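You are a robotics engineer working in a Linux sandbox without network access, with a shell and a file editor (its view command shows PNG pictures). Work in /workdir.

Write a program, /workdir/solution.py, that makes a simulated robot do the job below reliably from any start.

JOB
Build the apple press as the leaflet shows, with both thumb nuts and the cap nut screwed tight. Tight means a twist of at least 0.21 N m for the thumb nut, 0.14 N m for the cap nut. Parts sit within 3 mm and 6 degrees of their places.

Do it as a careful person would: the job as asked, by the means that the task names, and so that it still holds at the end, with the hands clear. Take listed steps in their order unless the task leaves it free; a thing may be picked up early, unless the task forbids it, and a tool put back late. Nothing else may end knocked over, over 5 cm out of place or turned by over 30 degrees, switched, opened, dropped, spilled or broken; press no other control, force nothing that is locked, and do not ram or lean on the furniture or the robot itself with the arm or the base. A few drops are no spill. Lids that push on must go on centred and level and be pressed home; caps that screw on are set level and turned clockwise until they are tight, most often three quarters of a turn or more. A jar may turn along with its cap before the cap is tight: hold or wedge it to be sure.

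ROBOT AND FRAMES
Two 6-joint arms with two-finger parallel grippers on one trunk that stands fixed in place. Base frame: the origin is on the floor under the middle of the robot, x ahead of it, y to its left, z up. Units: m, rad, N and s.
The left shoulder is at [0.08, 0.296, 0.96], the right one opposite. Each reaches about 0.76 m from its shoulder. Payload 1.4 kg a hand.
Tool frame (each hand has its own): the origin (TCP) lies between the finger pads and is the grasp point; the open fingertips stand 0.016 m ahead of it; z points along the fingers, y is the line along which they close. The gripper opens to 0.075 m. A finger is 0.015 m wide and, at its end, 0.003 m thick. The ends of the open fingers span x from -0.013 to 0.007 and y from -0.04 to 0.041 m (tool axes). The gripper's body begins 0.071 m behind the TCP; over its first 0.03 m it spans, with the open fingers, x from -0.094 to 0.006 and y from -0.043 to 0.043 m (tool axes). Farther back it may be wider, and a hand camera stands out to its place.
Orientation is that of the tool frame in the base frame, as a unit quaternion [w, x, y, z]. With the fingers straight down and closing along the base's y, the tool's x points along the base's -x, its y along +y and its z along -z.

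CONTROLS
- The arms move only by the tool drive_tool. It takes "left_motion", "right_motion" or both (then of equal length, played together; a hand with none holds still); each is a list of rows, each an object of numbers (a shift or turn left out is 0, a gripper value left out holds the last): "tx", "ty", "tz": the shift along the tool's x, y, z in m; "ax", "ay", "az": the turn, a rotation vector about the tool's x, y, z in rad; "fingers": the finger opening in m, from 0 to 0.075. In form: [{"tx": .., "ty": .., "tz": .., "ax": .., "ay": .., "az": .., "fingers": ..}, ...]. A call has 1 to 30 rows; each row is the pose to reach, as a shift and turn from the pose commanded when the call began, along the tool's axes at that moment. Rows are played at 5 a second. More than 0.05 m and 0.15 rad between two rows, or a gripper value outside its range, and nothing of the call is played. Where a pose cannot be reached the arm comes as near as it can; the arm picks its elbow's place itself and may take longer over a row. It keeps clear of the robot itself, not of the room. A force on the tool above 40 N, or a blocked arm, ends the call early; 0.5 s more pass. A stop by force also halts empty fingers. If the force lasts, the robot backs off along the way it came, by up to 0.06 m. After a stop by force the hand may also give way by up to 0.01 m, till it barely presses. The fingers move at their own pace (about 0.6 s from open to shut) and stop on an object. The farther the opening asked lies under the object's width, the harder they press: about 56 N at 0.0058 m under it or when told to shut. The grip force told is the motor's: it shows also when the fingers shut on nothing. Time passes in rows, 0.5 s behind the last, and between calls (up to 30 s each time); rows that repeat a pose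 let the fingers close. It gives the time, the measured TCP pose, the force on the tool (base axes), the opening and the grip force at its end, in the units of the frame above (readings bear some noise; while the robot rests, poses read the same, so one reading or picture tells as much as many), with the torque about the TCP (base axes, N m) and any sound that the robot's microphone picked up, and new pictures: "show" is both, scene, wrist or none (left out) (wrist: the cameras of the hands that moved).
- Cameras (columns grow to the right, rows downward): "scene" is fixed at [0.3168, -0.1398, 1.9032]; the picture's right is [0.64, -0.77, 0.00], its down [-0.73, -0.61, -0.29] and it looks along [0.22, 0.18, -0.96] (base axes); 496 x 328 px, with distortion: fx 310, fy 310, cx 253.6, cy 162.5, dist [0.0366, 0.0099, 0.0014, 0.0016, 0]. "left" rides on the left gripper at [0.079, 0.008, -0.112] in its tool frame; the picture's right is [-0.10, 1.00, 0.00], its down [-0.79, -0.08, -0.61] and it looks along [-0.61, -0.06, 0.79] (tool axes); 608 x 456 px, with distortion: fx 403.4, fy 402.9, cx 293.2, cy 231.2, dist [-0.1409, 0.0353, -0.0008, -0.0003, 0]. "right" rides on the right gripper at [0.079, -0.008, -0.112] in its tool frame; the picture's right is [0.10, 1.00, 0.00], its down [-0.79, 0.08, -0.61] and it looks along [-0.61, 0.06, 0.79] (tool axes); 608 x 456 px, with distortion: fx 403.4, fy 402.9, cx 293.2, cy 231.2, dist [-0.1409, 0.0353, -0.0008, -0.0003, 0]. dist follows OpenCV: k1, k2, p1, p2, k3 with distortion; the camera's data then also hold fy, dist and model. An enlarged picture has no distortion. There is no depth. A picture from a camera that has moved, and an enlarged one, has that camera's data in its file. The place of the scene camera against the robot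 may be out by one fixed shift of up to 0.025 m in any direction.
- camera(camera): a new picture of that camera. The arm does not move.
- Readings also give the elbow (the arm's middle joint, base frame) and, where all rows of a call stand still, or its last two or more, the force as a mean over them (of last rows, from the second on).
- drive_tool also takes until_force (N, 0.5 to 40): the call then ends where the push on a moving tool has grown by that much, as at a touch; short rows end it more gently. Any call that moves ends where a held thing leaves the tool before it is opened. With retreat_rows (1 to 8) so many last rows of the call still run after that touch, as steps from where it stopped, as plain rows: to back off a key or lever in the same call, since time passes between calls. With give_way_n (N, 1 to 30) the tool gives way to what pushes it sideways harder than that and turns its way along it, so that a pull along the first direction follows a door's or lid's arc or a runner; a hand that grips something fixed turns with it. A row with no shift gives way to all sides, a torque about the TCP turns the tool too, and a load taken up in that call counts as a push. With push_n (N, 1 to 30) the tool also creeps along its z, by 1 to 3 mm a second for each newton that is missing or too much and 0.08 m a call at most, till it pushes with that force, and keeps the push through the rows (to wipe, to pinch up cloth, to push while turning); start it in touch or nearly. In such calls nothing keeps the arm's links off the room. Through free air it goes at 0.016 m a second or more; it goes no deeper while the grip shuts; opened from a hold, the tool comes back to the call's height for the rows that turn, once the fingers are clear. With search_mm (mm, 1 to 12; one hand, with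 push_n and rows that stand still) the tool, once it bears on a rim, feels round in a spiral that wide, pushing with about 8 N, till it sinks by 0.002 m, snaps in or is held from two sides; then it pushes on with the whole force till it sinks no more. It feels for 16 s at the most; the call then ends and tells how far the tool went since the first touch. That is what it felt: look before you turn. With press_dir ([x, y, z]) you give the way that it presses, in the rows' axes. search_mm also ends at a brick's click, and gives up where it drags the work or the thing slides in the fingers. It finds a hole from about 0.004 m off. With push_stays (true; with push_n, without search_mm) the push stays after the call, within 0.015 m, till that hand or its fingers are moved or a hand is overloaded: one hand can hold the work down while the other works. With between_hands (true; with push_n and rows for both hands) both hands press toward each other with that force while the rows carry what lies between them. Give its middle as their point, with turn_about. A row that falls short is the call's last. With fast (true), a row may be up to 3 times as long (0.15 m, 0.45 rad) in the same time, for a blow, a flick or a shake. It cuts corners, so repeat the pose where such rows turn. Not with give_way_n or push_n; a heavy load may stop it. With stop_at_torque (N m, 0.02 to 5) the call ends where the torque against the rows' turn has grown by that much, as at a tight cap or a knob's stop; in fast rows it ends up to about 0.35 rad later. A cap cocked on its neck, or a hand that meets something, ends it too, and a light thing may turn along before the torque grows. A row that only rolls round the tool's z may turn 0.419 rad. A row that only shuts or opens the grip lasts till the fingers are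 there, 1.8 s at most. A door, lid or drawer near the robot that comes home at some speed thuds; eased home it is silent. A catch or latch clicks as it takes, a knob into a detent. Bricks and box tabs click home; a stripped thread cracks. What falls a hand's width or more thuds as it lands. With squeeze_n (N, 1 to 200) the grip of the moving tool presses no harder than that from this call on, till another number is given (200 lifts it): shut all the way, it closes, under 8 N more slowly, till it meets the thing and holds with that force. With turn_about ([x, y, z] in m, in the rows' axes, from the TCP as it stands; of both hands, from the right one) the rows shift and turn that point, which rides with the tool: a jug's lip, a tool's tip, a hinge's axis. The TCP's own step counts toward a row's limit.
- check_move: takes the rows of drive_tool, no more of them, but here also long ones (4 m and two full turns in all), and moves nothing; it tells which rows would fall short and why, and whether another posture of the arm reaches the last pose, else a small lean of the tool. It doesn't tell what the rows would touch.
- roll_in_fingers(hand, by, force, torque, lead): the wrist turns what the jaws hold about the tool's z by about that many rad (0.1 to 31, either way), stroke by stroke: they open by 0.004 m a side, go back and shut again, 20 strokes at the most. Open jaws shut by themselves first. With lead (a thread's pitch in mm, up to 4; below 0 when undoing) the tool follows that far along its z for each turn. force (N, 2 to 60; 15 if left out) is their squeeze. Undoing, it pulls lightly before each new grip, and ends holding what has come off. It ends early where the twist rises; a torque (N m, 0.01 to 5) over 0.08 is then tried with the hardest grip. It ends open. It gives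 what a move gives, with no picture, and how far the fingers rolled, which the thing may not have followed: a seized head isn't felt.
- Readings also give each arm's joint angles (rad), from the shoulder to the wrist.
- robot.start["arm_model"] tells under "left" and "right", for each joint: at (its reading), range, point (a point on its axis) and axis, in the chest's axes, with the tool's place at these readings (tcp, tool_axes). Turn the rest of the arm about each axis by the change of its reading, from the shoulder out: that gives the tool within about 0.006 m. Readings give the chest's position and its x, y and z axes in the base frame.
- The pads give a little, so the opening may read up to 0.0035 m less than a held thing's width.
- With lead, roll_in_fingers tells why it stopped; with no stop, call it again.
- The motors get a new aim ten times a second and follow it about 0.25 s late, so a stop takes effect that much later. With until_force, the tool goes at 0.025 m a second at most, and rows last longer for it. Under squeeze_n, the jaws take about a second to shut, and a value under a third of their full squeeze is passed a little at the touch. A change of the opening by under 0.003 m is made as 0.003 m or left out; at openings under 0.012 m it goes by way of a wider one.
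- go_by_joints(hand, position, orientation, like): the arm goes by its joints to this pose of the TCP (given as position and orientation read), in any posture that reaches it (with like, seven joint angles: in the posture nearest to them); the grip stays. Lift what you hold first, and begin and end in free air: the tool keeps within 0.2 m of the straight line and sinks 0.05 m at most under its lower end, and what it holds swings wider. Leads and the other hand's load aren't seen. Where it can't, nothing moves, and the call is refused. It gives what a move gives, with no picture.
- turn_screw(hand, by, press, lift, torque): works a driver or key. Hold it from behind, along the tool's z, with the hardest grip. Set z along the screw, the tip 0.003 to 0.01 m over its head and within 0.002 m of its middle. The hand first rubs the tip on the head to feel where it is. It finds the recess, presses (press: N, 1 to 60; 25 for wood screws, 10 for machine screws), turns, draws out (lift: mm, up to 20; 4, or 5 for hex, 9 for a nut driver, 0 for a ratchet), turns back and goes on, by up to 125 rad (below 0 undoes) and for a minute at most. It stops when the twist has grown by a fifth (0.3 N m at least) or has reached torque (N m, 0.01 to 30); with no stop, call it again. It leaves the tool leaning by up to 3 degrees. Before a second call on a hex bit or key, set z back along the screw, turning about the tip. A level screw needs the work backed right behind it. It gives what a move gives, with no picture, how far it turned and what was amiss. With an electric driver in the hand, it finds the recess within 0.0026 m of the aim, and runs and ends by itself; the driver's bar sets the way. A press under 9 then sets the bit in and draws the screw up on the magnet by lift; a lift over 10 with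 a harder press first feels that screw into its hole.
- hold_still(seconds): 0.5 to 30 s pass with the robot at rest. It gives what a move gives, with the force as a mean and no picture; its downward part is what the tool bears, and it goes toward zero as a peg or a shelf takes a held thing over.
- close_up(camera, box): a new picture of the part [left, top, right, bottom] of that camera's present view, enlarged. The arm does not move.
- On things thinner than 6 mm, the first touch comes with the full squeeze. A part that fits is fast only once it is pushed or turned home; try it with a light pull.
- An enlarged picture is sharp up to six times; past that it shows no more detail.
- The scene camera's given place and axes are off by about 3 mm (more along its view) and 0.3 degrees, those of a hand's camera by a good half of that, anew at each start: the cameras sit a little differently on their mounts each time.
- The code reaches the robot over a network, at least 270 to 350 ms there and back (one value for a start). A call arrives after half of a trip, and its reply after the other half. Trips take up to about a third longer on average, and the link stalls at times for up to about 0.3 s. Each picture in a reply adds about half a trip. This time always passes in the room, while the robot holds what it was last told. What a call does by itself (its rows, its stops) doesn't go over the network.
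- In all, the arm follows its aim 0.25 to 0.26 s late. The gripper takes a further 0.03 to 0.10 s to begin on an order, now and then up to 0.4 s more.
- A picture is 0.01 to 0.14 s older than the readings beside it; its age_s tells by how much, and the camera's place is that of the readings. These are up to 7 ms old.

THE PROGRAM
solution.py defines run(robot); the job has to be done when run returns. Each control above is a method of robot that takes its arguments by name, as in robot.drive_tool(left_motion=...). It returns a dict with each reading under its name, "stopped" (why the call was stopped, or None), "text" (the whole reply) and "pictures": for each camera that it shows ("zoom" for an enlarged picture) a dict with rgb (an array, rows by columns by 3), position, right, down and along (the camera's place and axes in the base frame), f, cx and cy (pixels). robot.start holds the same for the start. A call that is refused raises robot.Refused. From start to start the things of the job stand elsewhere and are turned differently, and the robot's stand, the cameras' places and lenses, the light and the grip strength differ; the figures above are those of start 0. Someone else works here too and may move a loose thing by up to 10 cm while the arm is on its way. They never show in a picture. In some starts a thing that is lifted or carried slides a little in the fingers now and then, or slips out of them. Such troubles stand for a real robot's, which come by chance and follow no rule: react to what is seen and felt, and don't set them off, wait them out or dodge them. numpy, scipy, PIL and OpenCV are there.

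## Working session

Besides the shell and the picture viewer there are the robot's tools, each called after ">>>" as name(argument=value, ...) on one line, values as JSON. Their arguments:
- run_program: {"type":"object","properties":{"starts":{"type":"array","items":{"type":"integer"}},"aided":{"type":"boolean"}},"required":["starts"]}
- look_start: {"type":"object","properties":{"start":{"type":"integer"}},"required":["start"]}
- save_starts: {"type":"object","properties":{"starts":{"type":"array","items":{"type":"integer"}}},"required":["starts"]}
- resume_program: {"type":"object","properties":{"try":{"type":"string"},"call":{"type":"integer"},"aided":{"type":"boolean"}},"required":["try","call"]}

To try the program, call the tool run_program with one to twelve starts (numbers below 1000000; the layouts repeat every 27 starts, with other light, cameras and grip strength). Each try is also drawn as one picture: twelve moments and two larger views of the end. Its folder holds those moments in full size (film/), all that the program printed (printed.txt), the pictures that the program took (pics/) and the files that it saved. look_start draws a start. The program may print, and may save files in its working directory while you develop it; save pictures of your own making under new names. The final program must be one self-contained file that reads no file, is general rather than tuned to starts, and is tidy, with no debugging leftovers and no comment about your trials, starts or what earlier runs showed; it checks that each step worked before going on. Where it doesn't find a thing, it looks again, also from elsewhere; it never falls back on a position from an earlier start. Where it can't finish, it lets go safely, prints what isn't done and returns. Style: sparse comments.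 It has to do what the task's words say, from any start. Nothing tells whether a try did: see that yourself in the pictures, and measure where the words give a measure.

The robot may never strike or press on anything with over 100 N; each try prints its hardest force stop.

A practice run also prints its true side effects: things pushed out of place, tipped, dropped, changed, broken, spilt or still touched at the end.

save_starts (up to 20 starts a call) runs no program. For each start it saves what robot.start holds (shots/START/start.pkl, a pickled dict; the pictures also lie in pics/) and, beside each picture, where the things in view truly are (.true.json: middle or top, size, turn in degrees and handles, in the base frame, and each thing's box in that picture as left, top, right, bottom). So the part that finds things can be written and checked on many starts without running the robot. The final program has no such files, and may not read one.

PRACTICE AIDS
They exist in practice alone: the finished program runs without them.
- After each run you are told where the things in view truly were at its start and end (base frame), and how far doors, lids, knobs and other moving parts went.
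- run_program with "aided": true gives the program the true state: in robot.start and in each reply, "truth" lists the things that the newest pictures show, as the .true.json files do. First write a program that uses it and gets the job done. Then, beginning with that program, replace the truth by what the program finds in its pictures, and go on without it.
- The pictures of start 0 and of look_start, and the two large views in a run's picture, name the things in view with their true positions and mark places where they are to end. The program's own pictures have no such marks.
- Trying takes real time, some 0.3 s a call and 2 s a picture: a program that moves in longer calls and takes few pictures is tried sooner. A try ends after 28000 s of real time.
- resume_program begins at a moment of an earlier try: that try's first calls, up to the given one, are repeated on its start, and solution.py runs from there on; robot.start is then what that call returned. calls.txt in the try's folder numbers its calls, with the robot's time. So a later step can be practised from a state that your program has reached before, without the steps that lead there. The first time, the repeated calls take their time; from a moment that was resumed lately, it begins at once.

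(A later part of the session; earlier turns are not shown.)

```bash
cd /workdir && cat src/i_plan.py src/g_see.py
```

```text
# ---------------------------------------------------------------- choosing grips

PAD = np.array([-1, 0, 7]) * MM
PITCHES = np.arange(10, 72, 7.5) * DEG
STANDOFF = 0.035
HOVER = 0.012


class Grip:
    """A way to hold a part: the pads' middle in its frame (mm), the hand's lean and the width."""

    def __init__(self, point, heading, pitch, width, spare, cost=0.0, round=False, slack=4):
        self.point, self.heading, self.pitch, self.round = np.array(point) * MM, heading, pitch, round
        self.T = leaning(self.point, heading, pitch) @ pose(p=-PAD)
        self.width, self.opening, self.loose = width * MM, (width + 2 * spare) * MM, max(width + 2 * slack, 12.5) * MM
        self.cost = cost + ((pitch - 20 * DEG) / (35 * DEG)) ** 2


def wall_grips(radius, z, width):
    return [Grip((*ngon(radius, 8)[k], z), k * np.pi / 4 + side * np.pi / 2, pitch, width, 9)
            for k in range(8) for side in (-1, 1) for pitch in PITCHES]


def far_grips(radius, z, width):
    """Shallow holds on the ends of a wall, also askew to it, that serve only to drag a part."""
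    return [Grip((*turned(np.array([radius, -side * 0.25 * radius]), k * np.pi / 4), z + 2),
                 k * np.pi / 4 + side * (90 + skew) * DEG, pitch, width, 10 + abs(skew) / 3, (skew / 25) ** 2)
            for k, side, skew, pitch in product(range(8), (-1, 1), (0, 22, -22, 45, -45), PITCHES[5:8])]


def round_grips(z, width, spare, count=24, phase=0.0):
    return [Grip((0, 0, z), phase + k * 2 * np.pi / count, pitch, width, spare, round=True)
            for k in range(count) for pitch in PITCHES]


def stave_grips():
    grips = []
    for k, pitch in product(range(4), PITCHES):
        ahead = np.array([np.cos(k * np.pi / 2), np.sin(k * np.pi / 2)])
        ways = ((0, 87, 14, 0), (5, 87, 14, 0.2), (0, 104, 7, 0.8)) if k % 2 else ((0, 93, 34.8, 0), (0, 101, 34.8, 0.5))
        grips += [Grip((*(shift * ahead), z), k * np.pi / 2, pitch, width, 6, cost, slack=2.5)
                  for shift, z, width, cost in ways]
    return grips


def lift(body):
    return body.mouths[0] + 0.014


def strain(arm, T, rise):
    """How awkward a pose and the one above it are for the arm; infinite if out of reach."""
    q, room = arm.solve(T)
    if room > 0.08:
        room = min(room, arm.solve(moved(T, rise * UP))[1] + 0.04)
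    if room < 0.08:
        return np.inf
    return 3 * max(1 - room / 0.5, 0) ** 2 + ((q[4] - np.pi / 2) / 1.1) ** 2 + (q[5] / 2.2) ** 2


def crowding(arm, T, rise, opening, body):
    """How near the open hand comes to other things at a pose and above it."""
    gap = 1.0
    for height in (0, rise / 3, rise):
        gap = min(gap, arm.clearance(arm.solve(moved(T, height * UP))[0], opening, [body], 6 * MM, held=()))
        if gap < 0.8 * MM:
            return np.inf
    return 4 * (1 - gap / (6 * MM)) ** 2


class Task:
    """Where a part goes, in its parent's frame, and how: heights over the seat are in mm."""

    def __init__(self, arm, bodies, grips, parent, seats, mouths, release=0.0, force=0.0, marks=(),
                 leeway=(0.9, 2, 2.5), centred=False, play=spread(0.6, 1, 1, 1)):
        self.arm, self.bodies, self.grips, self.parent, self.seats = arm, bodies, grips, parent, seats
        self.mouths, self.release, self.force = np.array(mouths) * MM, release * MM, force
        self.entry = self.mouths[0]
        self.marks, self.play, self.centred = list(marks), play, centred
        self.leeway = np.sqrt(np.diag(spread(leeway[0], 1, *leeway[1:])))

    def frame(self):
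        return self.parent.T if self.parent else pose()

    def over(self, height):
        """Where the part waits above a height, without leaving a mouth that it has passed."""
        return min([height + HOVER] + [mouth - 0.005 for mouth in self.mouths if mouth > height])

    def choices(self, grip):
        return [(0.0, seat) for seat in self.seats]

    def dislike(self, body, grip):
        """Grips like those that have failed on this part are put last."""
        return sum(1.0 * (grip.pitch == old.pitch) + 1.0 * (grip.heading == old.heading) for old in body.tried)

    def placings(self, grip, G):
        for cost, seat in self.choices(grip):
            T = self.frame() @ flat(z=self.release) @ seat @ G
            cost += strain(self.arm, T, self.entry - self.release + 0.02)
            if cost < np.inf:
                yield cost, seat, T

    def feasible(self, limit=np.inf):
        self.cost, self.choice = self.search()
        return self.cost < limit

    def plan(self):
        if not self.feasible():
            raise Setback(f'no grip for the {self.bodies[0].name}')
        return self.choice

    def search(self):
        """The best part, grip and seat, by the ease of both picking and placing."""
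        arm, options, picks, places = self.arm, [], {}, {}
        for grip in self.grips:
            costs = [(strain(arm, body.T @ grip.T, max(lift(body), STANDOFF)) + self.dislike(body, grip), body)
                     for body in self.bodies]
            costs = [c for c in costs if c[0] < np.inf]
            for i, (cost, seat, T) in enumerate(self.placings(grip, grip.T) if costs else ()):
                options += [(grip.cost + cost + pick, body, grip, seat, i, T) for pick, body in costs]
        best = np.inf, None
        for cost, body, grip, seat, i, T in sorted(options, key=lambda option: option[0]):
            if cost >= best[0]:
                break
            if (body, grip) not in picks:
                P = apply(grip.T, hand(grip.loose).skin(4 * MM))
                fits = body.shape.distance(P, np.zeros(len(P)), 2 * MM) > 0.8 * MM
                picks[body, grip] = crowding(arm, body.T @ grip.T, STANDOFF, grip.opening, body) if fits else np.inf
            cost += picks[body, grip]
            if cost < best[0]:
                if (grip, i) not in places:
                    places[grip, i] = crowding(arm, T, self.entry - self.release + 0.015, grip.loose, body)
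                if cost + places[grip, i] < best[0]:
                    best = cost + places[grip, i], (body, grip, seat)
        return best


class StaveTask(Task):
    def dislike(self, body, grip):
        """The far ones go first, since only the near ones can be had from the side."""
        return super().dislike(body, grip) + 25 * (0.55 - norm((body.T[:3, 3] - self.arm.linkage.foot)[:2]))


class ScrewTask(Task):
    """The hand is set down at the start of the longest stroke that it can make round the stud."""

    def __init__(self, *args, thread, torque, **options):
        super().__init__(*args, leeway=(0.8, 2, 12), **options)
        self.thread, self.torque, self.strokes = thread * MM, torque, {}

    @property
    def stud(self):
        return (self.frame() @ self.seats[0])[:3, 3]

    def tool(self, grip, heading, height=0.0):
        return leaning(self.stud + (grip.point[2] + height) * UP, heading, grip.pitch) @ pose(p=-PAD)

    def stroke(self, grip):
        """The headings between which the hand is free to turn."""
        arm = self.arm
        if (arm, grip.pitch) not in self.strokes:
            ahead = np.arctan2(*(self.stud - arm.linkage.foot)[1::-1])

            def free(heading):
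                T = self.tool(grip, heading)
                return (strain(arm, T, self.entry + STANDOFF) < 3.5
                        and arm.clearance(arm.solve(T)[0], grip.loose, self.bodies, 0.011, held=()) > 1.5 * MM
                        and arm.clearance(arm.solve(moved(T, 0.012 * UP))[0], grip.loose, self.bodies, 0.011, held=()) > 0.009)
            headings = ahead + np.arange(-65, 66, 10) * DEG
            good = np.flatnonzero([free(heading) for heading in headings])
            run = max(np.split(good, np.flatnonzero(np.diff(good) > 1) + 1), key=len)
            self.strokes[arm, grip.pitch] = headings[run[[-1, 0]]] if len(run) > 4 else None
        return self.strokes[arm, grip.pitch]

    def turning_grip(self):
        """Settles on the arm and the lean that make the longest strokes."""
        options, present = [], self.arm
        for self.arm, grip in product(present.world.arms, self.grips[:len(PITCHES) - 1]):
            if self.stroke(grip) is not None:
                first, last = self.stroke(grip)
                effort = sum(strain(self.arm, self.tool(grip, heading), STANDOFF) for heading in (first, last))
                cost = 0.5 * grip.cost + 0.15 * effort + 8 / (first - last) + 0.3 * (self.arm is not present)
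                options.append((cost, self.arm, grip))
        if not options:
            raise Setback(f'no room to turn the {self.bodies[0].name}')
        _, self.arm, grip = min(options, key=lambda option: option[0])
        return grip

    def choices(self, grip):
        if self.stroke(grip) is None:
            return []
        first, last = self.stroke(grip)
        seat = self.frame() @ self.seats[0]
        return [(2.5 / (first - last), self.seats[0] @ flat(yaw=first - grip.heading - yaw_of(seat)))]


SPOUT = np.array([0, -103, 44])


def trail(start, goal):
    """The stand's poses while its spout is drawn straight to the goal; it follows like a trailer."""
    spout, tail = apply(start, SPOUT * MM)[:2], apply(start, np.array([0, 0.13, 0]))[:2]
    length, poses = norm(spout - tail), []
    for point in np.linspace(spout, goal, int(norm(goal - spout) / 0.012) + 2):
        back = (tail - point) / norm(tail - point)
        tail = point + length * back
        poses.append(flat(*(point - SPOUT[1] * MM * back), TABLE, np.arctan2(-back[0], back[1])))
    return poses


def remoteness(T):
    """How badly a place suits the work on the stand."""
    return (max(T[0, 3] - 0.495, 0) / 0.03) ** 2 + (T[1, 3] / 0.035) ** 2 + (wrap(yaw_of(T) + 86 * DEG) / (18 * DEG)) ** 2


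def gaps_along(body, poses):
    """How near a part comes to the other things at each of these poses."""
    skin, others = body.shape.skin(9 * MM), [other for other in body.world.bodies if other is not body]
    return [min(other.shape.distance(apply(inv(other.T) @ T, skin), np.zeros(len(skin)), 0.025) for other in others)
            for T in poses]


def plan_haul(world, stand):
    """The arm, grip and path that bring the stand nearest to where both arms work well."""
    best = remoteness(stand.T) - 1.0, None
    paths = [trail(stand.T, np.array(goal)) for goal in product(np.arange(0.39, 0.52, 0.01), np.arange(-0.06, 0.065, 0.015))]
    for poses in sorted(paths, key=lambda poses: remoteness(poses[-1])):
        cost = remoteness(poses[-1])
        if cost >= best[0]:
            break
        gaps = gaps_along(stand, poses[::-2] + poses[:1])
        if min(gaps) < min(0.012, gaps[-1] - MM):
            continue
        cost += 1.5 * (1 - gaps[0] / 0.025) ** 2
        for arm, pitch in product(world.arms, PITCHES[2:5]):
            grip = Grip(SPOUT, np.pi / 2, pitch, 27, 7)
            total = cost + 0.1 * grip.cost + 0.3 * max(strain(arm, T @ grip.T, STANDOFF) for T in (poses[0], poses[-1]))
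            if total < best[0] and all(arm.clearance(arm.solve(T @ grip.T)[0], grip.opening, [stand], 0.012) > 0.01
                                       for T in poses[::-2]):
                best = total, (arm, grip, poses)
    return best[1]


def plan_drag(arm, body, grips):
    """The grip and the free path by which an arm draws a part toward itself."""
    ahead, best = np.arctan2(*(body.T[:3, 3] - arm.linkage.foot)[1::-1]), (np.inf, None)
    for grip in grips:
        cost = grip.cost + strain(arm, body.T @ grip.T, STANDOFF)
        if cost < best[0]:
            cost += crowding(arm, body.T @ grip.T, STANDOFF, grip.opening, body)
            best = (cost, grip) if cost < best[0] else best
    grip, best = best[1], (0.0, None)
    for aside, length in product(np.arange(-60, 61, 15) * DEG, (0.03, 0.05, 0.07)) if grip else ():
        poses = [moved(body.T, -step * flat(yaw=ahead + aside)[:3, 0]) for step in np.linspace(0, length, 6)]
        gaps = gaps_along(body, poses)
        worth = length * np.cos(aside) + gaps[-1]
        if worth > best[0] and min(gaps) > min(0.008, gaps[0] - MM) and all(
                arm.clearance(arm.solve(T @ grip.T)[0], grip.opening, [body], 0.01) > 0.003 for T in poses[1:]):
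            best = worth, (arm, grip, poses)
    return best[1]
# ---------------------------------------------------------------- looking

class Eyes:
    """Takes pictures and folds what they show into the estimate."""

    def __init__(self, world, robot):
        self.world, self.robot = world, robot
        picture = robot.start['pictures']['scene']
        self.scene = Frame(world, None, camera_pose(picture), spread(13, 13, 0.35, 0.35))
        self.scene.name, self.scene.lens = 'scene', Lens(picture)

    def shoot(self, camera, points=None, border=15):
        """A picture, enlarged as far as the points still fit in."""
        lens, picture = camera.lens, None
        if points is not None:
            uv = np.clip(lens.pixels(apply(inv(camera.T), np.array(points))), 0, lens.size)
            share = np.clip(((np.ptp(uv, axis=0) + 2 * border) / lens.size).max(), 0.22, 1)
            if share < 0.85:
                size = share * lens.size
                corner = np.clip((uv.min(0) + uv.max(0) - size) / 2, 1, lens.size - size - 1)
                box = [int(round(c)) for c in np.r_[corner, corner + size]]
                picture = self.robot.close_up(camera=camera.name, box=box)['pictures']['zoom']
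        picture = picture or self.robot.camera(camera=camera.name)['pictures'][camera.name]
        if camera.parent:
            camera.parent.forget(0.02)
        return View(picture, camera)

    def register(self, view, marks):
        """Matches the things that should be in place, and again with more doubt if they are not."""
        matches = [self.world.observe(view, mark) for mark in marks]
        if sum(match.count * (1 if match.good else -1) for match in matches) < -60:
            view.camera.parent.forget(0.9)
            marks[0].loosen(spread(3, 0.1, 0.05, 1.5))
            matches = [self.world.observe(view, mark) for mark in marks]
        return matches

    def look(self, camera, bodies, points=None, border=15):
        view = self.shoot(camera, points, border)
        return [self.world.observe(view, body) for body in bodies]


def viewpoint(arm, target, distance, heading, steep, roll=0.0):
    """The tool pose from which the camera has the target in front of the fingers."""
    sight = leaning((0, 0, 0), heading, steep)[:3, 2]
    T = pose(turn(roll * sight)) @ leaning((0, 0, 0), heading, steep - 25 * DEG)
    return moved(T, target - distance * sight - apply(T, arm.mount[:3, 3]))


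def go_and_see(arm, target, distance, steep, swing=0.0, roll=0.0, fingers=None):
    """Moves the camera to the free viewpoint nearest to the one asked for (angles in degrees)."""
    ahead = np.arctan2(*(target - arm.linkage.foot)[1::-1])
    choices = sorted(product((0, 0.04, -0.03, 0.08, 0.13), (0, 7, -7, 15, -15, 25, -25, 35), (0, 15, -15, 30, -30)),
                     key=lambda c: (c[0] / 0.04) ** 2 + (c[1] / 10) ** 2 + (c[2] / 15) ** 2)
    tries = 0
    for far, lean, aside in choices:
        q, room = arm.solve(viewpoint(arm, target, distance + far, ahead + (swing + aside) * DEG,
                                      (steep + lean) * DEG, roll * DEG))
        if room > 0.15 and tries < 5 and arm.clearance(q, fingers) > 0.02 and arm.apart(q, fingers) > ELBOW_ROOM:
            path, tries = arm.route(q, max(fingers or 0, arm.width)), tries + 1
            if path is not None:
                return arm.follow(path, fingers)
    raise Setback('no free viewpoint')


def stand_by(arm, points, theirs, elsewhere=False):
    """Takes the idle arm to where its camera sees most of the points, across the other camera's view."""
    target, camera = points.mean(0), arm.camera
    ahead, other = (np.arctan2(*(target - p)[1::-1]) for p in (arm.linkage.foot, arm.other.camera.T[:3, 3]))

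    def worth(q):
        if min(arm.apart(q, None, their) for their in [None] + theirs) < ELBOW_ROOM + 0.01:
            return -np.inf
        T = arm.place(q) @ camera.rel
        stale = elsewhere and norm((T - camera.T)[:3, 3]) < 0.1
        C, sight = apply(inv(T), points), target - T[:3, 3]
        seen = camera.lens.inside(camera.lens.pixels(C), 40) & ~arm.world.screens(camera, None, T)(C)
        seen &= ~arm.hand.shape.hides(apply(camera.rel, C), camera.rel[:3, 3], 8 * MM)
        across = abs(np.sin(np.arctan2(sight[1], sight[0]) - other)) * norm(sight[:2]) / norm(sight)
        return seen.mean() * (1.5 + across) - 1.2 * norm(sight) - stale

    choices = [arm.solve(viewpoint(arm, target, distance, ahead + swing * DEG, steep * DEG))
               for distance, steep, swing in product((0.33, 0.42), (35, 48, 60, 70), (-40, -20, 0, 20, 40))]
    choices = sorted(((worth(q), q) for q, room in choices if room > 0.15), key=lambda choice: -choice[0])
    present = worth(arm.angles)
    note('  stand by', round(present, 2), [round(c[0], 2) for c in choices[:4]])  # dev
    for value, q in choices[:12]:
        if value <= present + 0.2:
            break
        path = arm.route(q) if arm.clearance(q) > 0.02 else None
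        if path is not None:
            arm.follow(path)
            break


def corners(body):
    return apply(body.T, body.shape.corners)
```

```bash
cd /workdir && cat src/h_find.py src/e_world.py src/c_parts.py
```

```text
# ---------------------------------------------------------------- finding the parts

RATTLE = {'stand': (0.15, 0.02, 0.01, 0.05), 'stave': (0.2, 0.05, 0.8, 0.3), 'hoop': (1, 0.1, 0.1, 0.5),
          'wheel': (0.3, 0.1, 0.3, 4)}


class Kind:
    """A sort of part: the heights and yaws by which it is sought, where it may lie, and its tint."""

    def __init__(self, name, shape, levels=(), yaws=(0,), area=None, tint=None, mass=0.0, foot=0.0, sunk=16.3):
        self.rattle = spread(*RATTLE.get(name, (0.3, 0.1, 0.1, 0.3)))
        self.name, self.shape, self.area, self.tint, self.mass = name, shape, area, tint, mass
        self.levels, self.yaws, self.foot = np.array(levels) * MM, np.array(yaws) * DEG, foot * MM
        self.sunk = sunk * MM


def loaded_rack():
    s = rack_shape()
    stave = stave_shape()
    s.lines, s.circles = list(s.lines), []
    for x, y in SLOTS:
        s.lines += list(stave.lines + [x, y, 10 * MM])
        s.hulls += [H + [x, y, 10 * MM] for H in stave.hulls]
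    return s.done()


LEFT, RIGHT = (0.27, 0.87, 0.0, 0.52), (0.27, 0.85, -0.61, 0.08)
GREY, WARM, RED = (-0.4, 0.3), (0.1, 3), (0.4, 3)
STAND = Kind('stand', stand_shape(), (53.5, 61.2, 47.6), range(-135, -44, 6), (0.4, 0.78, -0.2, 0.2))
FULL_RACK = Kind('rack', loaded_rack(), (10, 104.5, 116.3), range(-135, -44, 3), LEFT, WARM)
BEAM = Kind('beam', beam_shape(), (0, 16.9), range(-180, 0, 3), LEFT, RED, 0.52, 51.7, 31)
RING = Kind('ring', ring_shape(), (20,), range(0, 45, 5), RIGHT, GREY, 0.18)
HOOP = Kind('hoop', hoop_shape(), (0, 25.6), range(0, 45, 5), RIGHT, GREY, 0.1)
PLATE = Kind('plate', plate_shape(), (14.1, 68.9), [0], RIGHT, WARM, 0.1)
WHEEL = Kind('wheel', wheel_shape(), (6.8, 9.95, 12.6), range(0, 90, 9), RIGHT, GREY, 0.15)
NUT = Kind('thumb nut', nut_shape(), (17,), [0], RIGHT, WARM, 0.04)
CAP = Kind('cap nut', cap_shape(), (6.1, 16.2, 20.2), [0], RIGHT, GREY, 0.04)
STAVE = Kind('stave', stave_shape(), mass=0.04, foot=10)
RACK, REST = Kind('rack', rack_shape()), Kind('rest', rest_shape())


def proposals(view, kind, area, count, mask):
    """Likely poses on the table, found in the picture as if seen from straight above."""
    cell = (1.2 if kind.shape.radius < 0.03 else 2) * MM
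    P, D, _ = kind.shape.outline(UP * 100, 2.5 * cell)
    pad = int(norm(P[:, :2]).max() / cell) + 2
    nx, ny = int((area[1] - area[0]) / cell), int((area[3] - area[2]) / cell)
    x, y = np.meshgrid(area[0] + np.arange(-pad, nx + pad) * cell, area[2] + np.arange(-pad, ny + pad) * cell)
    score, total = np.zeros((len(kind.yaws), ny, nx), np.float32), 0
    for z in kind.levels:
        C = apply(inv(view.camera.T), np.dstack([x, y, np.full_like(x, TABLE + kind.foot + z)]))
        u, v = view.pixels(C).astype(np.float32).transpose(2, 0, 1)
        maps = edge_maps(cv2.remap(view.image, u, v, cv2.INTER_LINEAR, borderMode=cv2.BORDER_REPLICATE))
        maps *= cv2.remap(mask, u, v, cv2.INTER_NEAREST)
        i = np.flatnonzero((np.abs(P[:, 2] - z) < 0.6 * MM) & (np.abs(D[:, 2]) < 0.1))
        i = i[::len(i) // 110 + 1]
        total += len(i)
        for layer, yaw in zip(score, kind.yaws):
            cells = np.round(turned(P[i, :2], yaw) / cell).astype(int) + pad
            for (u, v), k in zip(cells, direction_bins(turned(D[i, :2], yaw + np.pi / 2))):
                layer += maps[k, v:v + ny, u:u + nx]
    best, found = score.max(0) / total, []
    while len(found) < count and best.max() > 0.07:
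        v, u = np.unravel_index(best.argmax(), best.shape)
        found.append(flat(area[0] + u * cell, area[2] + v * cell, TABLE + kind.foot, kind.yaws[score[:, v, u].argmax()]))
        note('  proposal', kind.name, round(float(best.max()), 2), found[-1][:2, 3])  # dev
        cv2.circle(best, (int(u), int(v)), int(0.012 / cell), -1e3, -1)
    return found


def warmth(match):
    """How much redder than blue a matched thing is, compared with the picture as a whole."""
    view, P = match.view, match.shape.skin(4 * MM)
    P = P[::len(P) // 400 + 1]
    C = apply(match.T, P[~match.shape.hides(P, inv(match.T)[:3, 3], -0.5 * MM)])
    around = apply(match.T, level(ngon(1.3 * norm(P[:, :2]).max() + 0.008, 40), P[:, 2].min()))
    tints = []
    for points in (C, around):
        uv = np.clip(view.pixels(points[~match.screens(points)]), 0, view.size - 1).astype(int)
        colours = np.log(view.rgb[uv[:, 1], uv[:, 0]] + 4.0)
        tints.append(np.median(colours[:, 0] - colours[:, 2]) if len(uv) else 0)
    return tints[0] - tints[1]


class Finder:
    def __init__(self, world, eyes):
        self.world, self.eyes = world, eyes
        self.probe = Body(world, 'probe', None, None, pose(), np.zeros((6, 6)))

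    def add(self, kind, parent, T, S):
        body = Body(self.world, kind.name, kind.shape, parent, T, S)
        body.kind, body.mass, body.mouths = kind, kind.mass, [kind.sunk]
        self.world.bodies.append(body)
        return body

    def unexplained(self, view):
        """A mask of the pixels that show none of the things already known."""
        mask = np.ones(view.size[::-1], np.uint8)
        for body in self.world.bodies + [arm.hand for arm in self.world.arms]:
            T = inv(view.camera.T) @ body.T
            for C in [apply(T, H) for H in body.shape.hulls]:
                if C[:, 2].min() > 0.01:
                    cv2.fillConvexPoly(mask, cv2.convexHull(np.int32(view.pixels(C))), 0)
        return cv2.erode(mask, np.ones((5, 5)), borderValue=0)

    def spot(self, view, kind, area=None):
        """Seeks a part in a view and checks it in an enlarged picture; gives its pose and covariance."""
        probe = self.probe
        probe.name, probe.shape = kind.name + '?', kind.shape
        S = spread(4, 0.3 + 20 * kind.foot, 0.05, 3 if len(kind.yaws) > 1 else 0.01)
        for T in proposals(view, kind, area or kind.area, 3, self.unexplained(view)):
            probe.put(None, T, S)
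            match = self.world.match(view, probe)
            probe.put(None, grounded(view.camera.T @ match.T, T[2, 3]), S)
            if match.quality < 0.52 or match.share < 0.55 or not self.stands_free(probe):
                continue
            match = self.world.match(self.eyes.shoot(view.camera, corners(probe), 25), probe)
            note('  check', kind.name, f'q={match.quality:.2f} s={match.surprise:.1f} share={match.share:.2f}', match.count >= 12 and round(warmth(match), 2))  # dev
            if match.quality > 0.6 and match.surprise < 6 and (not kind.tint or kind.tint[0] < warmth(match) < kind.tint[1]):
                return grounded(view.camera.T @ match.T, T[2, 3]), S, match.view
        return None

    def stands_free(self, probe):
        P = apply(probe.T, probe.shape.skin(7 * MM))
        return all(body.shape.distance(apply(inv(body.T), P), np.zeros(len(P)), 0.01) > -3 * MM
                   and norm(body.T[:3, 3] - probe.T[:3, 3]) > 0.018
                   for body in self.world.bodies if body.kind is not REST)

    def discover(self, view, kind):
        found = self.spot(view, kind)
        if found:
            body = self.add(kind, None, *found[:2])
            self.world.observe(found[2], body)
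            return body
        return None

    def rediscover(self, view, body, area):
        found = len(body.kind.levels) and self.spot(view, body.kind, area)
        if found:
            body.put(None, *found[:2])
            body.mouths = [body.kind.sunk]
            self.world.observe(found[2], body)
        return bool(found)

    def recognise(self, camera, body, parent, T):
        """Whether a part lies about at a given pose."""
        probe, S = self.probe, spread(3, 2, 2, 3)
        probe.name, probe.shape = body.name + '?', body.shape
        probe.put(parent, T, S)
        view = self.eyes.shoot(camera, corners(probe), 40)
        match = self.world.match(view, probe)
        note('  recognise', body.name, f'q={match.quality:.2f} s={match.surprise:.1f} share={match.share:.2f}')  # dev
        if match.quality < 0.64 or match.surprise > 5 or match.share < 0.3:
            return False
        body.put(parent, T, S)
        return self.world.observe(view, body).good


def grounded(T, z):
    return flat(T[0, 3], T[1, 3], z, yaw_of(T))
# ---------------------------------------------------------------- the estimate

class Frame:
    """A pose on its parent (or in the room) whose error is part of the filter."""

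    def __init__(self, world, parent, T, S):
        self.world, self.parent, self.rel, self.nominal = world, parent, T, T
        self.states = world.add(self, S)

    @property
    def T(self):
        return self.parent.T @ self.rel if self.parent else self.rel

    def jacobian(self):
        J = np.zeros((6, len(self.world.P)))
        if self.parent:
            J = adjoint(inv(self.rel)) @ self.parent.jacobian()
        J[:, self.states] += np.eye(6)
        return J

    def correct(self, dx):
        self.rel = self.rel @ exp(dx)

    def loosen(self, S):
        self.world.P[self.states, self.states] += S

    def put(self, parent, T, S):
        """Forgets the pose and starts from a new one."""
        self.parent, self.rel, self.nominal = parent, T, T
        self.world.P[self.states] = self.world.P[:, self.states] = 0
        self.loosen(S)

    def attach(self, parent):
        """Keeps the pose, but from now on rides on another parent."""
        rel = inv(parent.T) @ self.T if parent else self.T
        J, P = self.jacobian(), self.world.P
        if parent:
            J -= adjoint(inv(rel)) @ parent.jacobian()
        P[self.states] = J @ P
        P[:, self.states] = P @ J.T
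        self.parent, self.rel = parent, rel

    def relative(self, base):
        """The pose in another frame, and its Jacobian."""
        T = inv(base.T) @ self.T
        return T, self.jacobian() - adjoint(inv(T)) @ base.jacobian()


class Body(Frame):
    def __init__(self, world, name, shape, parent, T, S):
        super().__init__(world, parent, T, S)
        self.name, self.shape = name, shape
        self.seat, self.haunts, self.tried = None, [], []


class World:
    def __init__(self):
        self.P, self.frames = np.zeros((0, 0)), []
        self.bodies, self.arms = [], []

    def add(self, frame, S):
        n = len(self.P)
        self.P = np.pad(self.P, (0, len(S)))
        self.P[n:, n:] = S
        self.frames.append(frame)
        return slice(n, len(self.P))

    def correct(self, dx):
        for frame in self.frames:
            frame.correct(dx[frame.states])

    def take_readings(self, reply):
        for arm in self.arms:
            arm.take_readings(reply)

    def screens(self, camera, body, at=None):
        """A test for points, in the camera's frame, that something other than the body hides."""
        eye = inv(camera.T if at is None else at)
        hands = [arm.hand for arm in self.arms if at is None or arm.camera is not camera]
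        solids = [(b.shape, inv(eye @ b.T)) for b in self.bodies + hands if b is not body]
        balls = [arm.balls() for arm in self.arms if arm.camera is not camera]
        centres, radii = apply(eye, np.vstack([b[0] for b in balls])), np.concatenate([b[1] for b in balls])

        def blocked(C, centres, radii):
            t = np.clip(C @ centres.T / (C * C).sum(1)[:, None], 0, 1)
            return norm(t[..., None] * C[:, None] - centres) < radii

        def test(C):
            hidden = blocked(C, centres, radii).any(1)
            for shape, T in solids:
                near = blocked(C, apply(inv(T), shape.centre)[None], shape.radius)[:, 0]
                i = np.flatnonzero(near & ~hidden)
                if len(i):
                    hidden[i] = shape.hides(apply(T, C[i]), T[:3, 3], 0.2 * MM)
            return hidden
        return test

    def match(self, view, body):
        T, A = body.relative(view.camera)
        return Match(view, body.shape, T, A @ self.P @ A.T, self.screens(view.camera, body)).run()

    def accept(self, match, body):
        """Iterated Kalman update with the pose that the match has found."""
        camera, dx = match.view.camera, np.zeros(len(self.P))
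        for _ in range(3 if norm(log(inv(match.prior) @ match.T)[3:]) > 0.5 * DEG else 1):
            T, A = body.relative(camera)
            PA = self.P @ A.T
            new = PA @ match.tug(log(inv(T) @ match.T) + A @ dx, A @ PA)
            self.correct(new - dx)
            dx = new
        self.P -= PA @ np.linalg.solve(np.eye(6) + match.information @ A @ PA, match.information) @ PA.T
        self.P = (self.P + self.P.T) / 2

    def observe(self, view, body):
        match = self.match(view, body)
        if match.good:
            if match.surprise > 4.5:
                body.loosen(spread(0.5, 0.3, 0.4, 0.5) if body.parent else spread(0.3, 0.02, 0.01, 0.1))
            self.accept(match, body)
        return match


def stand_shape(floor=39.8, rim=53.5, under=33.1, R=83.7, boss=45.4, boss_z=57.3, top=42.9, top_z=61.2, post=98.5,
                post_r=7.95, shoulder=185, stud=4.8, tip=212, spout=111.5, ear_x=113.2, ear_z=47.6):
    s = Shape()
    s.cylinder(R, under, rim, solid=False)
    s.solid(level(ngon(R, 16), under), level(ngon(R, 16), floor))
    s.tube(ngon(R, 24), ngon(R - 2.7, 24), floor, rim, skip=(18, 19))
    s.prism(octagon(boss), floor, boss_z)
    s.prism(octagon(boss), boss_z, top_z, octagon(top), ends=(1,), ribs=False)
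    for r, n in ((0, 1), (10.5, 6), (21, 12), (31.5, 18)):
        for x, y in ngon(r, n):
            s.circle(1.85, top_z, x, y)
    for side in (-1, 1):
        s.cylinder(post_r, ear_z, shoulder, side * post, ends=(1,))
        s.cylinder(stud, shoulder, tip - 1.5, side * post, ends=())
        s.circle(stud - 1.2, tip, side * post)
        s.prism(rect((ear_x - R) / 2, 15.5, side * (ear_x + R) / 2), 33.6, ear_z)
    s.prism(rect(13, (spout - R) / 2, 0, -(spout + R) / 2), under, 47, ends=(0,))
    for k in range(4):
        leg = np.array([[80, -8.4, 31], [116, -8.4, 4], [116, 8.4, 4], [80, 8.4, 31]])
        leg = apply(flat(yaw=(k + 0.5) * np.pi / 2), leg)
        for i in range(3):
            s.edge(leg[i], leg[i + 1])
        s.solid(leg, leg - [0, 0, 4])
    return s.done()


def ring_shape(out=67.55, inn=46.75, h=19.8, wall=2.7, pw=18.2):
    s = Shape()
    s.tube(octagon(out), octagon(inn), 0, h)
    for half in (out, inn):
        s.loop(octagon(half), 0)
        s.loop(octagon(half), h)
    for k in range(8):
        s.loop(turned(rect((out - inn) / 2 - wall, pw, (out + inn) / 2), k * np.pi / 4), h)
    return s.done()


def stave_shape(t=6.9, w=17.45, sh=94.5, tt=3.5, ch=106.3, ct=1.3, cw=15.3, h=110, z0=0.0, c=1.0):
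    s = Shape()
    s.prism(rect(t, w), z0 + c, sh, ends=(1,))
    s.loop(rect(t - c, w - c), z0)
    s.prism(rect(tt, w), sh, ch, ends=(1,))
    s.prism(rect(tt, w), ch, h, rect(ct, cw), ends=(1,), ribs=False)
    return s.done()


def hoop_shape(out=64.15, inn=61.35, h=25.7):
    s = Shape()
    s.tube(octagon(out), octagon(inn), 0, h)
    for half in (out, inn):
        s.loop(octagon(half), 0)
        s.loop(octagon(half), h)
    return s.done()


def plate_shape(R=47.45, z0=2, z1=14.1, stem=13, collar=13.6, z2=59.3, z3=68, face=12.6, top=68.9):
    s = Shape()
    s.cylinder(R, z0, z1)
    s.solid(level(ngon(R - z0), 0), level(ngon(R - z0), z1 + 0.9))
    s.cylinder(stem, z1 + 0.9, z2, ends=())
    s.cylinder(collar, z2, z3, ends=(0,))
    s.circle(face, top)
    return s.done()


def beam_shape(L=115.1, w=15, h=16.9, hole=98.5, hr=5.8, hub=20.1, hub0=-0.7, hub1=19.3, sr=7.9, s0=-36, s1=49.5,
               sq=5, sq1=61, st=4, top=71.2):
    s = Shape()
    s.prism(rect(L, w), 0, h)
    for side in (-1, 1):
        s.circle(hr, h, side * hole)
    s.cylinder(hub, hub0, hub1)
    s.cylinder(sr, s0, s1, ends=())
    s.prism(rect(sq, sq), s1, sq1, ends=(1,))
    s.cylinder(st, sq1, top - 1, ends=())
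    s.circle(st - 1.2, top)
    return s.done()


def wheel_shape(R=48.9, r=5.85, z=6.8, hub=16, face=14.5, h=14, sq=5.55):
    s = Shape()
    s.tori.append((R * MM, r * MM, z * MM))
    s.tube(ngon(R + 0.75 * r, 16), ngon(R - 0.65 * r, 16), z - 0.65 * r, z + 0.65 * r)
    s.cylinder(hub, 1, h - 1.4)
    s.circle(face, h)
    s.loop(rect(sq, sq), h)
    for k in range(4):
        base, top = (turned(rect((R - r - hub) / 2 - 1, w, (R - r + hub) / 2), k * np.pi / 2) for w in (3.5, 2.7))
        for spoke, height in ((base, 4.1), (top, 9.95)):
            s.edge(*level(spoke[:2], height))
            s.edge(*level(spoke[2:], height))
        s.solid(level(base, 4.1), level(base, 8.3), level(top, 9.95))
    return s.done()


def nut_shape(neck=10.8, R=14.75, z0=5.5, z1=16, top=14.1, h=17, hole=5.3):
    s = Shape()
    s.cylinder(neck, 0, z0, ends=(0,))
    s.cylinder(R, z0, z1, ends=(0,))
    s.circle(top, h)
    s.circle(hole, h)
    return s.done()


def cap_shape(neck=10, R=13.45, z0=6.1, z1=16.2, r2=12.5, z2=17.2, r3=10, z3=20.2):
    s = Shape()
    s.cylinder(neck, 0, z0, ends=(0,))
    s.cylinder(R, z0, z1)
    s.circle(r2, z2)
    s.circle(r3, z3)
    s.solid(level(ngon(11), z1), level(ngon(r3 - 0.5), z3 - 0.3), level(ngon(4), 22.5))
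    return s.done()


def rack_shape(L=99.5, w=63, h=10, ox=13.3, oy=23.6, ix=8.8, iy=19.3, top=26.3):
    s = Shape()
    s.prism(rect(L, w), 0, h)
    for x, y in SLOTS / MM:
        s.prism(rect(ox, oy, x, y), h, top, ends=(1,), ribs=False)
        s.loop(rect(ix, iy, x, y), top)
    return s.done()


def rest_shape(L=79.5, w=27, h=12, x=66.2, cx=7.8, cy=23.3, top=57.5):
    s = Shape()
    s.prism(rect(L, w), 0, h)
    for side in (-1, 1):
        s.prism(rect(cx, cy, side * x), h, top)
    return s.done()


def hand_shape(opening):
    s = Shape()
    for side in (-1, 1):
        def finger(*P):
            return (np.array(P, float) + [0, opening / 2, 0]) * [1, side, 1]
        tip, heel, tip_back = (7.4, -0.8, 11.4), (-4.4, -0.8, 11.4), (7.4, 2.1, 11.4)
        knee, root, root_back = (8.2, 6.3, -15.4), (8.6, 1.6, -48), (8.6, 19.6, -48)
        for a, b in ((tip, root), (tip_back, knee), (knee, root_back), (heel, (-39.9, 1, -27)), (tip, heel)):
            s.edge(*finger(a, b))
        waist = (knee, (8.2, 1, -15.4), (-29, 0, -15.4), (-29, 4.3, -15.4))
        s.solid(finger(tip, heel, tip_back, (-4.4, 2.1, 11.4), (1.5, 0, 15.5), (-2, 0, 15.5), *waist))
        s.solid(finger(root, root_back, (-60, 1, -48), (-60, 19.6, -48), *waist))
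        s.solid(finger(*level(rect(51.5, 10.5, -42.5, 10.5), -48), *level(rect(51.5, 13, -42.5, 13), -66)))
    s.solid(level(rect(51, 45, -43), -58), level(rect(51, 45, -43), -85))
    return s.done()


SLOTS = np.array([[x, y] for y in (-35, 35) for x in (-75, -25, 25, 75)]) * MM
```

```bash
cd /workdir && cat dev/wrap.py dev/steps.py dev/ed.py tmp/dry3.py; cat tmp/n.sh tmp/b.sh; ls runs/037_start24
```

```text
# ---- development only
import pickle, time, sys, types, traceback
np.set_printoptions(precision=3, suppress=True, linewidth=170)
_m = types.ModuleType('sol'); _m.__dict__.update(globals()); sys.modules['sol'] = _m
LOG = []; T0 = time.time()
class Recorder:
    def __init__(self, robot):
        self.__dict__.update(robot=robot, start=robot.start, Refused=robot.Refused, n=0, t=0, truth={})
        LOG.append(('start', {}, self.pack(robot.start), 0))
    def pack(self, r):
        return {k: (v if k != 'pictures' else {c: {a: (b if a != 'rgb' else cv2.imencode('.png', b, [16, 1])[1]) for a, b in p.items()} for c, p in v.items()}) for k, v in r.items()}
    def __getattr__(self, name):
        def call(**kw):
            t = time.time()
            try: r = getattr(self.robot, name)(**kw)
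            except self.Refused as e:
                self.n += 1; LOG.append((name, kw, {'refused': str(e)}, 0)); print('REFUSED', name, e); raise
            self.n += 1; self.t = r.get('time_s', self.t)
            LOG.append((name, kw, self.pack(r), time.time() - t))
            extra = [l for l in r['text'].split('\n') if not l.startswith(('left_', 'right_', 'time_s', 'chest', 'truth', 'left joints', 'right joints', 'stops so far'))] if name not in ('camera', 'close_up') else []
            if r.get('stopped') or extra: note(f'  {name}:', r.get('stopped'), '|'.join(extra)[:300])
            return r
        return call
    def __reduce__(self): return (_same_robot, ())
def _same_robot(): return _m.ROBOT
_m._same_robot = _same_robot; _m.Recorder = Recorder
NOTES = sys.stdout if 'Fake' in sys.modules['__main__'].__dict__ or 'glob' in sys.modules['__main__'].__dict__ else open('notes.txt', 'w')
def note(*a): print(f'[{_m.ROBOT.n}] {_m.ROBOT.t:.0f}s', *a, flush=True, file=sys.stdout if NOTES.name != 'notes.txt' else NOTES)
def tell(*a): note(*a); print(f'[{_m.ROBOT.n}] {_m.ROBOT.t:.0f}s', *a, flush=True)
def mmdeg(T): return np.round(log(T) / np.r_[[MM] * 3, [DEG] * 3], 1).tolist()
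def checkpoint(obj, name):
    pickle.dump(obj, open(f'ck_{_m.ROBOT.n:04d}_{name}.pkl', 'wb'))
_NAMED = {k: v for k, v in globals().items() if isinstance(v, Kind)}
def _named(k): return _NAMED[k]
def _shape(k): return hand(k * MM) if isinstance(k, int) else _NAMED[k].shape
_m._named, _m._shape = _named, _shape
Kind.__reduce__ = lambda self: (_named, ([k for k, v in _NAMED.items() if v is self][0],))
Shape.__reduce__ = lambda self: (_shape, (([k for k, v in _NAMED.items() if v.shape is self] + [k for k, v in HANDS.items() if v is self])[0],))
MOVES = []
_follow = Arm.follow
def follow(self, path, *a, **k):
    q0 = self.angles.copy(); r = _follow(self, path, *a, **k)
    MOVES.append(dict(n=_m.ROBOT.n, side=self.side, q0=q0, path=np.array(path), cmd=self.command.copy(), q=self.q.copy(), ang=self.angles, drive=self.drive.copy(), fr=self.friction.copy(), bias=self.bias.copy(), held=self.held and self.held.name, free=k.get('lead') is None, miss=log(inv(self.place(path[-1])) @ self.T), dp=self.T[:3, 3] - self.place(path[-1])[:3, 3]))
    return r
Arm.follow = follow
_observe = World.observe
HOOK = None; SEEN = []
def observe(self, view, body, *a, **k):
    t = time.process_time(); m = _observe(self, view, body, *a, **k)
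    if m.count >= 12: note(f'  see {view.camera.name} f{view.f[0]:.0f} {body.name}: n={m.count} q={m.quality:.2f} s={m.surprise:.1f}', 'ok' if m.good else 'BAD', mmdeg(inv(m.prior) @ m.T), f'{time.process_time() - t:.2f}s')
    a = view.camera.parent
    SEEN.append(dict(n=_m.ROBOT.n, cam=view.camera.name, body=body.name, id=body.states.start, good=m.good, q=m.quality, s=m.surprise, count=m.count, T=m.T, prior=m.prior, S=m.S, info=m.information,
                     camT=view.camera.T.copy(), all=[(b.kind, b.T.copy(), b is body) for b in self.bodies], hands=[(x.hand.shape, x.T.copy()) for x in self.arms],
                     joints=a and a.q.copy(), play=a and a.play.copy(), drive=a and a.drive.copy(), held=a and a.held and a.held.name))
    if HOOK: HOOK(self, view, body, m)
    return m
World.observe = observe
_run = run
def run(robot):
    _m.ROBOT = Recorder(robot)
    try:
        _run(_m.ROBOT)
    finally:
        if type(robot).__name__ != 'Fake': pickle.dump((LOG, MOVES), open('log.pkl', 'wb')); pickle.dump(SEEN, open('seen.pkl', 'wb'))


def run(robot):
    if 'arm_model' in robot.start and robot.start.get('time_s', 1) < 0.5:
        job = Job(robot)
    else:
        job = upgrade(pickle.load(open(RESUME, 'rb')))
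        robot.n = int(RESUME.split('ck_')[1][:4])
    for name, step in job.steps()[job.progress:]:
        if name in globals().get('SKIP', ()): continue
        note('STEP', name)
        trouble = job.attempt(step)
        if trouble:
            tell('GAVE UP', name, trouble); job.abandon(); break
        job.progress += 1
        checkpoint(job, name)
        if name == UNTIL:
            break
    tell('END', name, f'real {time.time() - T0:.0f}')


def upgrade(job):
    for arm in job.world.arms:
        arm.__dict__.setdefault('extra', np.zeros((2, 6))); arm.__dict__.setdefault('shut', False)
    job.__dict__.setdefault('edge', 0.37); job.__dict__.setdefault('missing', [])
    for b in job.world.bodies:
        b.__dict__.setdefault('seat', b.rel if b.parent and b.parent.kind is not RACK else None); b.__dict__.setdefault('haunts', []); b.__dict__.setdefault('tried', []); b.__dict__.setdefault('nominal', b.rel); b.__dict__.setdefault('mouths', [b.kind.sunk])
    return job
def edit(p,*pairs):
    p='/workdir/'+p; s=open(p).read()
    for a,b in pairs:
        assert s.count(a)==1,(p,s.count(a),a)
        s=s.replace(a,b)
    open(p,'w').write(s)
exec(open('/workdir/dev/off.py').read())
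# dry run on an ideal robot from a checkpoint
class Ideal:
    class Refused(Exception): pass
    start = {}
    def reply(self):
        r = {'stopped': None, 'text': '', 'time_s': 0}
        for a in self.job.world.arms:
            T = moved(a.linkage.forward(self.q[a.side])[0], a.linkage.foot)
            r.update({a.side + '_position': T[:3, 3], a.side + '_orientation': to_quaternion(T[:3, :3]), a.side + '_grip_width': self.w[a.side], a.side + '_grasp_force': 0, a.side + '_contact_force': [0, 0, 0], a.side + '_mean force': [0, 0, 0], a.side + '_wrist_torque': [0, 0, 0]})
        return r
    def drive_tool(self, **kw):
        for a in self.job.world.arms:
            rows = kw.get(a.side + '_motion')
            if rows:
                T0 = a.linkage.forward(a.command)[0]
                for row in rows:
                    c = a.linkage.inverse(T0 @ exp(np.array([row[k] for k in ('tx', 'ty', 'tz', 'ax', 'ay', 'az')])))[0]
                    q = self.q[a.side]; d = a.drag(q, 0); c = c - d * a.bias - a.load(q); d = d * a.friction
                    self.q[a.side] = np.clip(q, c - d, c + d)
                    if 'fingers' in row: self.w[a.side] = row['fingers'] or self.job.last_width
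        return self.reply()
    def go_by_joints(self, **kw): return self.reply()
    def hold_still(self, **kw): return self.reply()
    def camera(self, **kw): return {'text': ''}
def dry(ck):
    rb = Ideal(); _m.ROBOT = Recorder(rb); job = rb.job = pickle.load(open(glob.glob(ck)[0], 'rb'))
    upgrade(job)
    rb.q = {a.side: a.q.copy() for a in job.world.arms}; rb.w = {a.side: a.width for a in job.world.arms}
    Screwing.tighten = lambda self: None
    osw = Handler.swing
    Handler.swing = lambda self, task, *a: min(osw(self, task, *a), task.entry if isinstance(task, ScrewTask) else 9)
    class M: good = True; quality = 0.9; count = 100; surprise = 0; share = 1
    class V:
        def __init__(s, c): s.camera = c
    Eyes.shoot = lambda self, c, *a, **k: V(c)
    World.observe = lambda self, *a, **k: M
    oc = Handler.close
    def close(self, arm, grip, *a, **k): job.last_width = grip.width - MM; return oc(self, arm, grip, *a, **k)
    Handler.close = close
    return job
if sys.argv[1:]:
    job = dry(f'/workdir/runs/{sys.argv[1]}*/ck_*_{sys.argv[2]}.pkl')
    for name, step in job.steps()[job.progress:][:int(sys.argv[3])]:
        t = time.process_time(); note('STEP', name); step(); print('cpu', time.process_time() - t)
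#!/bin/bash
# n.sh RUN FROM [TO]
awk -v a=$2 -v b=${3:-99999} '{n=substr($1,2,length($1)-2)+0; if (n>=a && n<=b) print}' /workdir/runs/$1*/notes.txt | grep -v 'proposal\|None stops so far' | sed 's/ [0-9.]*s$//; s/, / /g; s/  */ /g' | cut -c1-170
#!/bin/bash
# brief notes: no good observations
/workdir/tmp/n.sh "$@" | grep -v ' ok \[' | sed 's/ sd \[.*//; s/np.float64//g'
calls.txt
ck_0035_look.pkl
ck_0058_stand.pkl
ck_0082_ring.pkl
ck_0105_stave1.pkl
ck_0128_stave2.pkl
ck_0159_stave3.pkl
ck_0182_stave4.pkl
ck_0209_stave5.pkl
ck_0231_stave6.pkl
ck_0256_stave7.pkl
ck_0280_stave8.pkl
ck_0321_hoop.pkl
ck_0375_plate.pkl
ck_0407_beam.pkl
ck_0470_nut1.pkl
film
film.png
log.pkl
notes.txt
pics
printed.txt
seen.pkl
solution.py
```

```bash
cd /workdir && mkdir -p bak/c6 && cp src/* bak/c6/ && cat tmp/c2.py && cd tmp/w1 && python ../c2.py 2>&1 | tail -60; cat /workdir/runs/037_start24/printed.txt | tail -20
```

```text
import sys; sys.argv=sys.argv[:1]
exec(open('/workdir/dev/off.py').read())
for d in sorted(glob.glob('/workdir/runs/037*')):
    L,M=pickle.load(open(d+'/log.pkl','rb'))
    lk=Linkage(L[0][2]['arm_model']['left'],np.array(L[0][2]['chest position']))
    ms=[m for m in M if m['held']=='beam'][:3]
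    print(d[-7:])
    for m in ms:
        Tc,Tq=lk.forward(m['cmd'])[0],lk.forward(m['q'])[0]
        print('  ',m['n'],'pitch',round(180-np.sum(m['path'][-1][1:4])/DEG),'short',((m['ang']-m['path'][-1])*1000).round()[1:4],'lead',((m['cmd']-m['q'])*1000).round()[1:4],round(norm((Tc-Tq)[:3,3])*1000),'drive',m['drive'][1:4],'r',round(norm(Tq[:2,3]),3), L[m['n']][2]['left_contact_force'])
start22
   334 pitch 57 short [ 7. 10. 28.] lead [-82. -47. -68.] 91 drive [-1. -1.  1.] r 0.671 [-3.1, 0.2, -10.9]
   335 pitch 65 short [13.  9.  5.] lead [ -16.   -7. -126.] 44 drive [ 1.  1. -1.] r 0.695 [2.4, 1.1, -1.5]
   336 pitch 65 short [-7.  6.  2.] lead [ 16.   3. -78.] 9 drive [ 1.  1. -1.] r 0.698 [1.3, 1.3, 2.3]
start23
   353 pitch 56 short [ 7. 12. 18.] lead [-82. -50. -65.] 91 drive [-1. -1.  1.] r 0.682 [-2.3, 0.3, -8.9]
   355 pitch 63 short [18. -8. 27.] lead [ -23.  -33. -132.] 63 drive [ 1. -1. -1.] r 0.707 [-19.8, 2.6, -4.0]
   356 pitch 63 short [-15.  19.   3.] lead [ 23. -14. -69.] 10 drive [ 1.  1. -1.] r 0.709 [-1.7, -0.2, 2.9]
start24
   383 pitch 35 short [-3. 19. 10.] lead [-60. -58. -17.] 61 drive [-1. -1.  1.] r 0.591 [-2.3, 0.8, -10.3]
   385 pitch 36 short [13.  0. 12.] lead [-10.  -7. -64.] 20 drive [ 1.  1. -1.] r 0.538 [2.3, -0.8, -0.8]
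   389 pitch 37 short [7. 8. 6.] lead [-63. -15. -63.] 47 drive [-1.  1. -1.] r 0.537 [10.7, -8.7, -0.1]
start26
   353 pitch 59 short [ 19. -22.  48.] lead [-96. -23. -84.] 92 drive [-1. -1.  1.] r 0.682 [-1.9, -1.6, -9.7]
   356 pitch 57 short [-3. 28. 25.] lead [ -60.  -26. -127.] 70 drive [-1.  1. -1.] r 0.54 [8.9, -4.8, -3.7]
   362 pitch 57 short [-6.  8. 44.] lead [   2.  -47. -146.] 59 drive [ 1. -1. -1.] r 0.541 [-8.0, 10.3, -4.8]
start29
   497 pitch 39 short [ 5. 10. 24.] lead [-77. -45. -43.] 72 drive [-1. -1.  1.] r 0.606 [0.2, 0.1, -8.9]
   500 pitch 32 short [ 22. -19.  20.] lead [-26. -16. -75.] 32 drive [ 1. -1. -1.] r 0.531 [-10.9, 9.2, -10.9]
   504 pitch 33 short [10. -7. 14.] lead [-74.  -0. -75.] 49 drive [-1.  1. -1.] r 0.529 [12.3, -9.8, 0.4]
start31
   338 pitch 39 short [-1. -5. 30.] lead [-69. -42. -44.] 67 drive [-1. -1.  1.] r 0.613 [9.7, 0.4, -6.4]
   340 pitch 35 short [2. 6. 6.] lead [-61.  -8. -74.] 46 drive [-1.  1. -1.] r 0.524 [10.1, -9.1, 1.3]
   344 pitch 37 short [8. 1. 6.] lead [-67.  -5. -78.] 47 drive [-1.  1. -1.] r 0.525 [10.2, -10.0, 0.4]
start32
   345 pitch 38 short [11.  1. 25.] lead [-67. -48. -43.] 67 drive [-1. -1.  1.] r 0.578 [-3.1, 0.4, -10.6]
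   347 pitch 37 short [15. -8. 18.] lead [-71.   4. -88.] 49 drive [-1.  1. -1.] r 0.541 [13.6, -10.4, 1.4]
   351 pitch 38 short [ 15. -11.  17.] lead [-73.   8. -93.] 50 drive [-1.  1. -1.] r 0.541 [13.4, -10.6, 0.6]
start33
   340 pitch 46 short [ 19. -40.  49.] lead [-66.   2. -82.] 58 drive [-0.2 -1.   1. ] r 0.655 [-8.0, -0.5, -7.0]
   342 pitch 42 short [ 8. -2. 12.] lead [-69.  -4. -89.] 52 drive [-1.  1. -1.] r 0.528 [9.5, -8.1, -0.6]
   346 pitch 43 short [3. 4. 4.] lead [-65. -10. -86.] 53 drive [-1.  1. -1.] r 0.527 [9.2, -9.3, -1.2]
start35
   384 pitch 43 short [ 9. -1. 39.] lead [-77. -42. -54.] 76 drive [-1. -1.  1.] r 0.628 [-0.1, -1.0, -10.2]
   386 pitch 40 short [11. -0. 13.] lead [-70.   4. -94.] 51 drive [-1.  1. -1.] r 0.538 [10.3, -9.6, -0.5]
   390 pitch 41 short [7. 4. 6.] lead [-69.  -1. -92.] 53 drive [-1.  1. -1.] r 0.538 [10.4, -10.6, -1.7]
start36
   397 pitch 38 short [ 6. -1. 35.] lead [-72. -39. -44.] 64 drive [-1. -1.  1.] r 0.554 [-0.9, -1.6, -9.7]
   399 pitch 36 short [-1. 18. -2.] lead [-64. -16. -68.] 48 drive [-1.  1. -1.] r 0.528 [12.3, -10.2, 0.7]
   403 pitch 37 short [3. 6. 4.] lead [-67.  -8. -77.] 50 drive [-1.  1. -1.] r 0.528 [10.6, -9.3, 0.4]
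start37
   320 pitch 26 short [ 7. 15.  6.] lead [-60. -53.  -9.] 55 drive [-1. -1.  1.] r 0.544 [-2.0, 0.4, -9.8]
   323 pitch 33 short [ 5.  7. 20.] lead [ -4. -49. -28.] 25 drive [ 1. -1.  1.] r 0.514 [-6.7, 5.8, -8.4]
   327 pitch 34 short [ 9. 10.  7.] lead [-60. -14. -63.] 44 drive [-1.  1. -1.] r 0.515 [11.4, -10.8, 1.8]
start38
   337 pitch 53 short [ 5. -9. 38.] lead [-84. -35. -73.] 86 drive [-1. -1.  1.] r 0.66 [-1.6, -0.6, -9.8]
   340 pitch 44 short [13.  3.  7.] lead [-14. -43. -83.] 42 drive [ 1. -1. -1.] r 0.511 [-8.2, 7.4, -8.1]
   345 pitch 44 short [ 4. -5. 23.] lead [ -65.    3. -102.] 49 drive [-1.  1. -1.] r 0.508 [8.7, -6.5, -1.8]
  File "solution.py", line 2000, in empty
    (self.install if task.parent else self.set_down)(task, arm.held, task.grips[0], task.seats[0])
    ~~~~~~~~~~~~~~~~~~~~~~~~~~~~~~~~~~~~~~~~~~~~~~~~^^^^^^^^^^^^^^^^^^^^^^^^^^^^^^^^^^^^^^^^^^^^^^
  File "solution.py", line 1983, in set_down
    self.let_go(task, body, grip, seat)
    ~~~~~~~~~~~^^^^^^^^^^^^^^^^^^^^^^^^
  File "solution.py", line 1930, in let_go
    self.jolted(task)
    ~~~~~~~~~~~^^^^^^
  File "solution.py", line 1793, in jolted
    mark.loosen(mark.kind.rattle)
    ^^^^^^^^^^^
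AttributeError: 'NoneType' object has no attribute 'loosen'
[483] 1090s SETBACK 'NoneType' object has no attribute 'loosen' let_go
[483] 1090s SETBACK no free way recover
[483] 1090s SETBACK no free way recover
[483] 1090s SETBACK no free way recover
[483] 1090s SETBACK no free way recover
[483] 1090s GAVE UP nut2 no free way
[483] 1090s END nut2 real 2491
```

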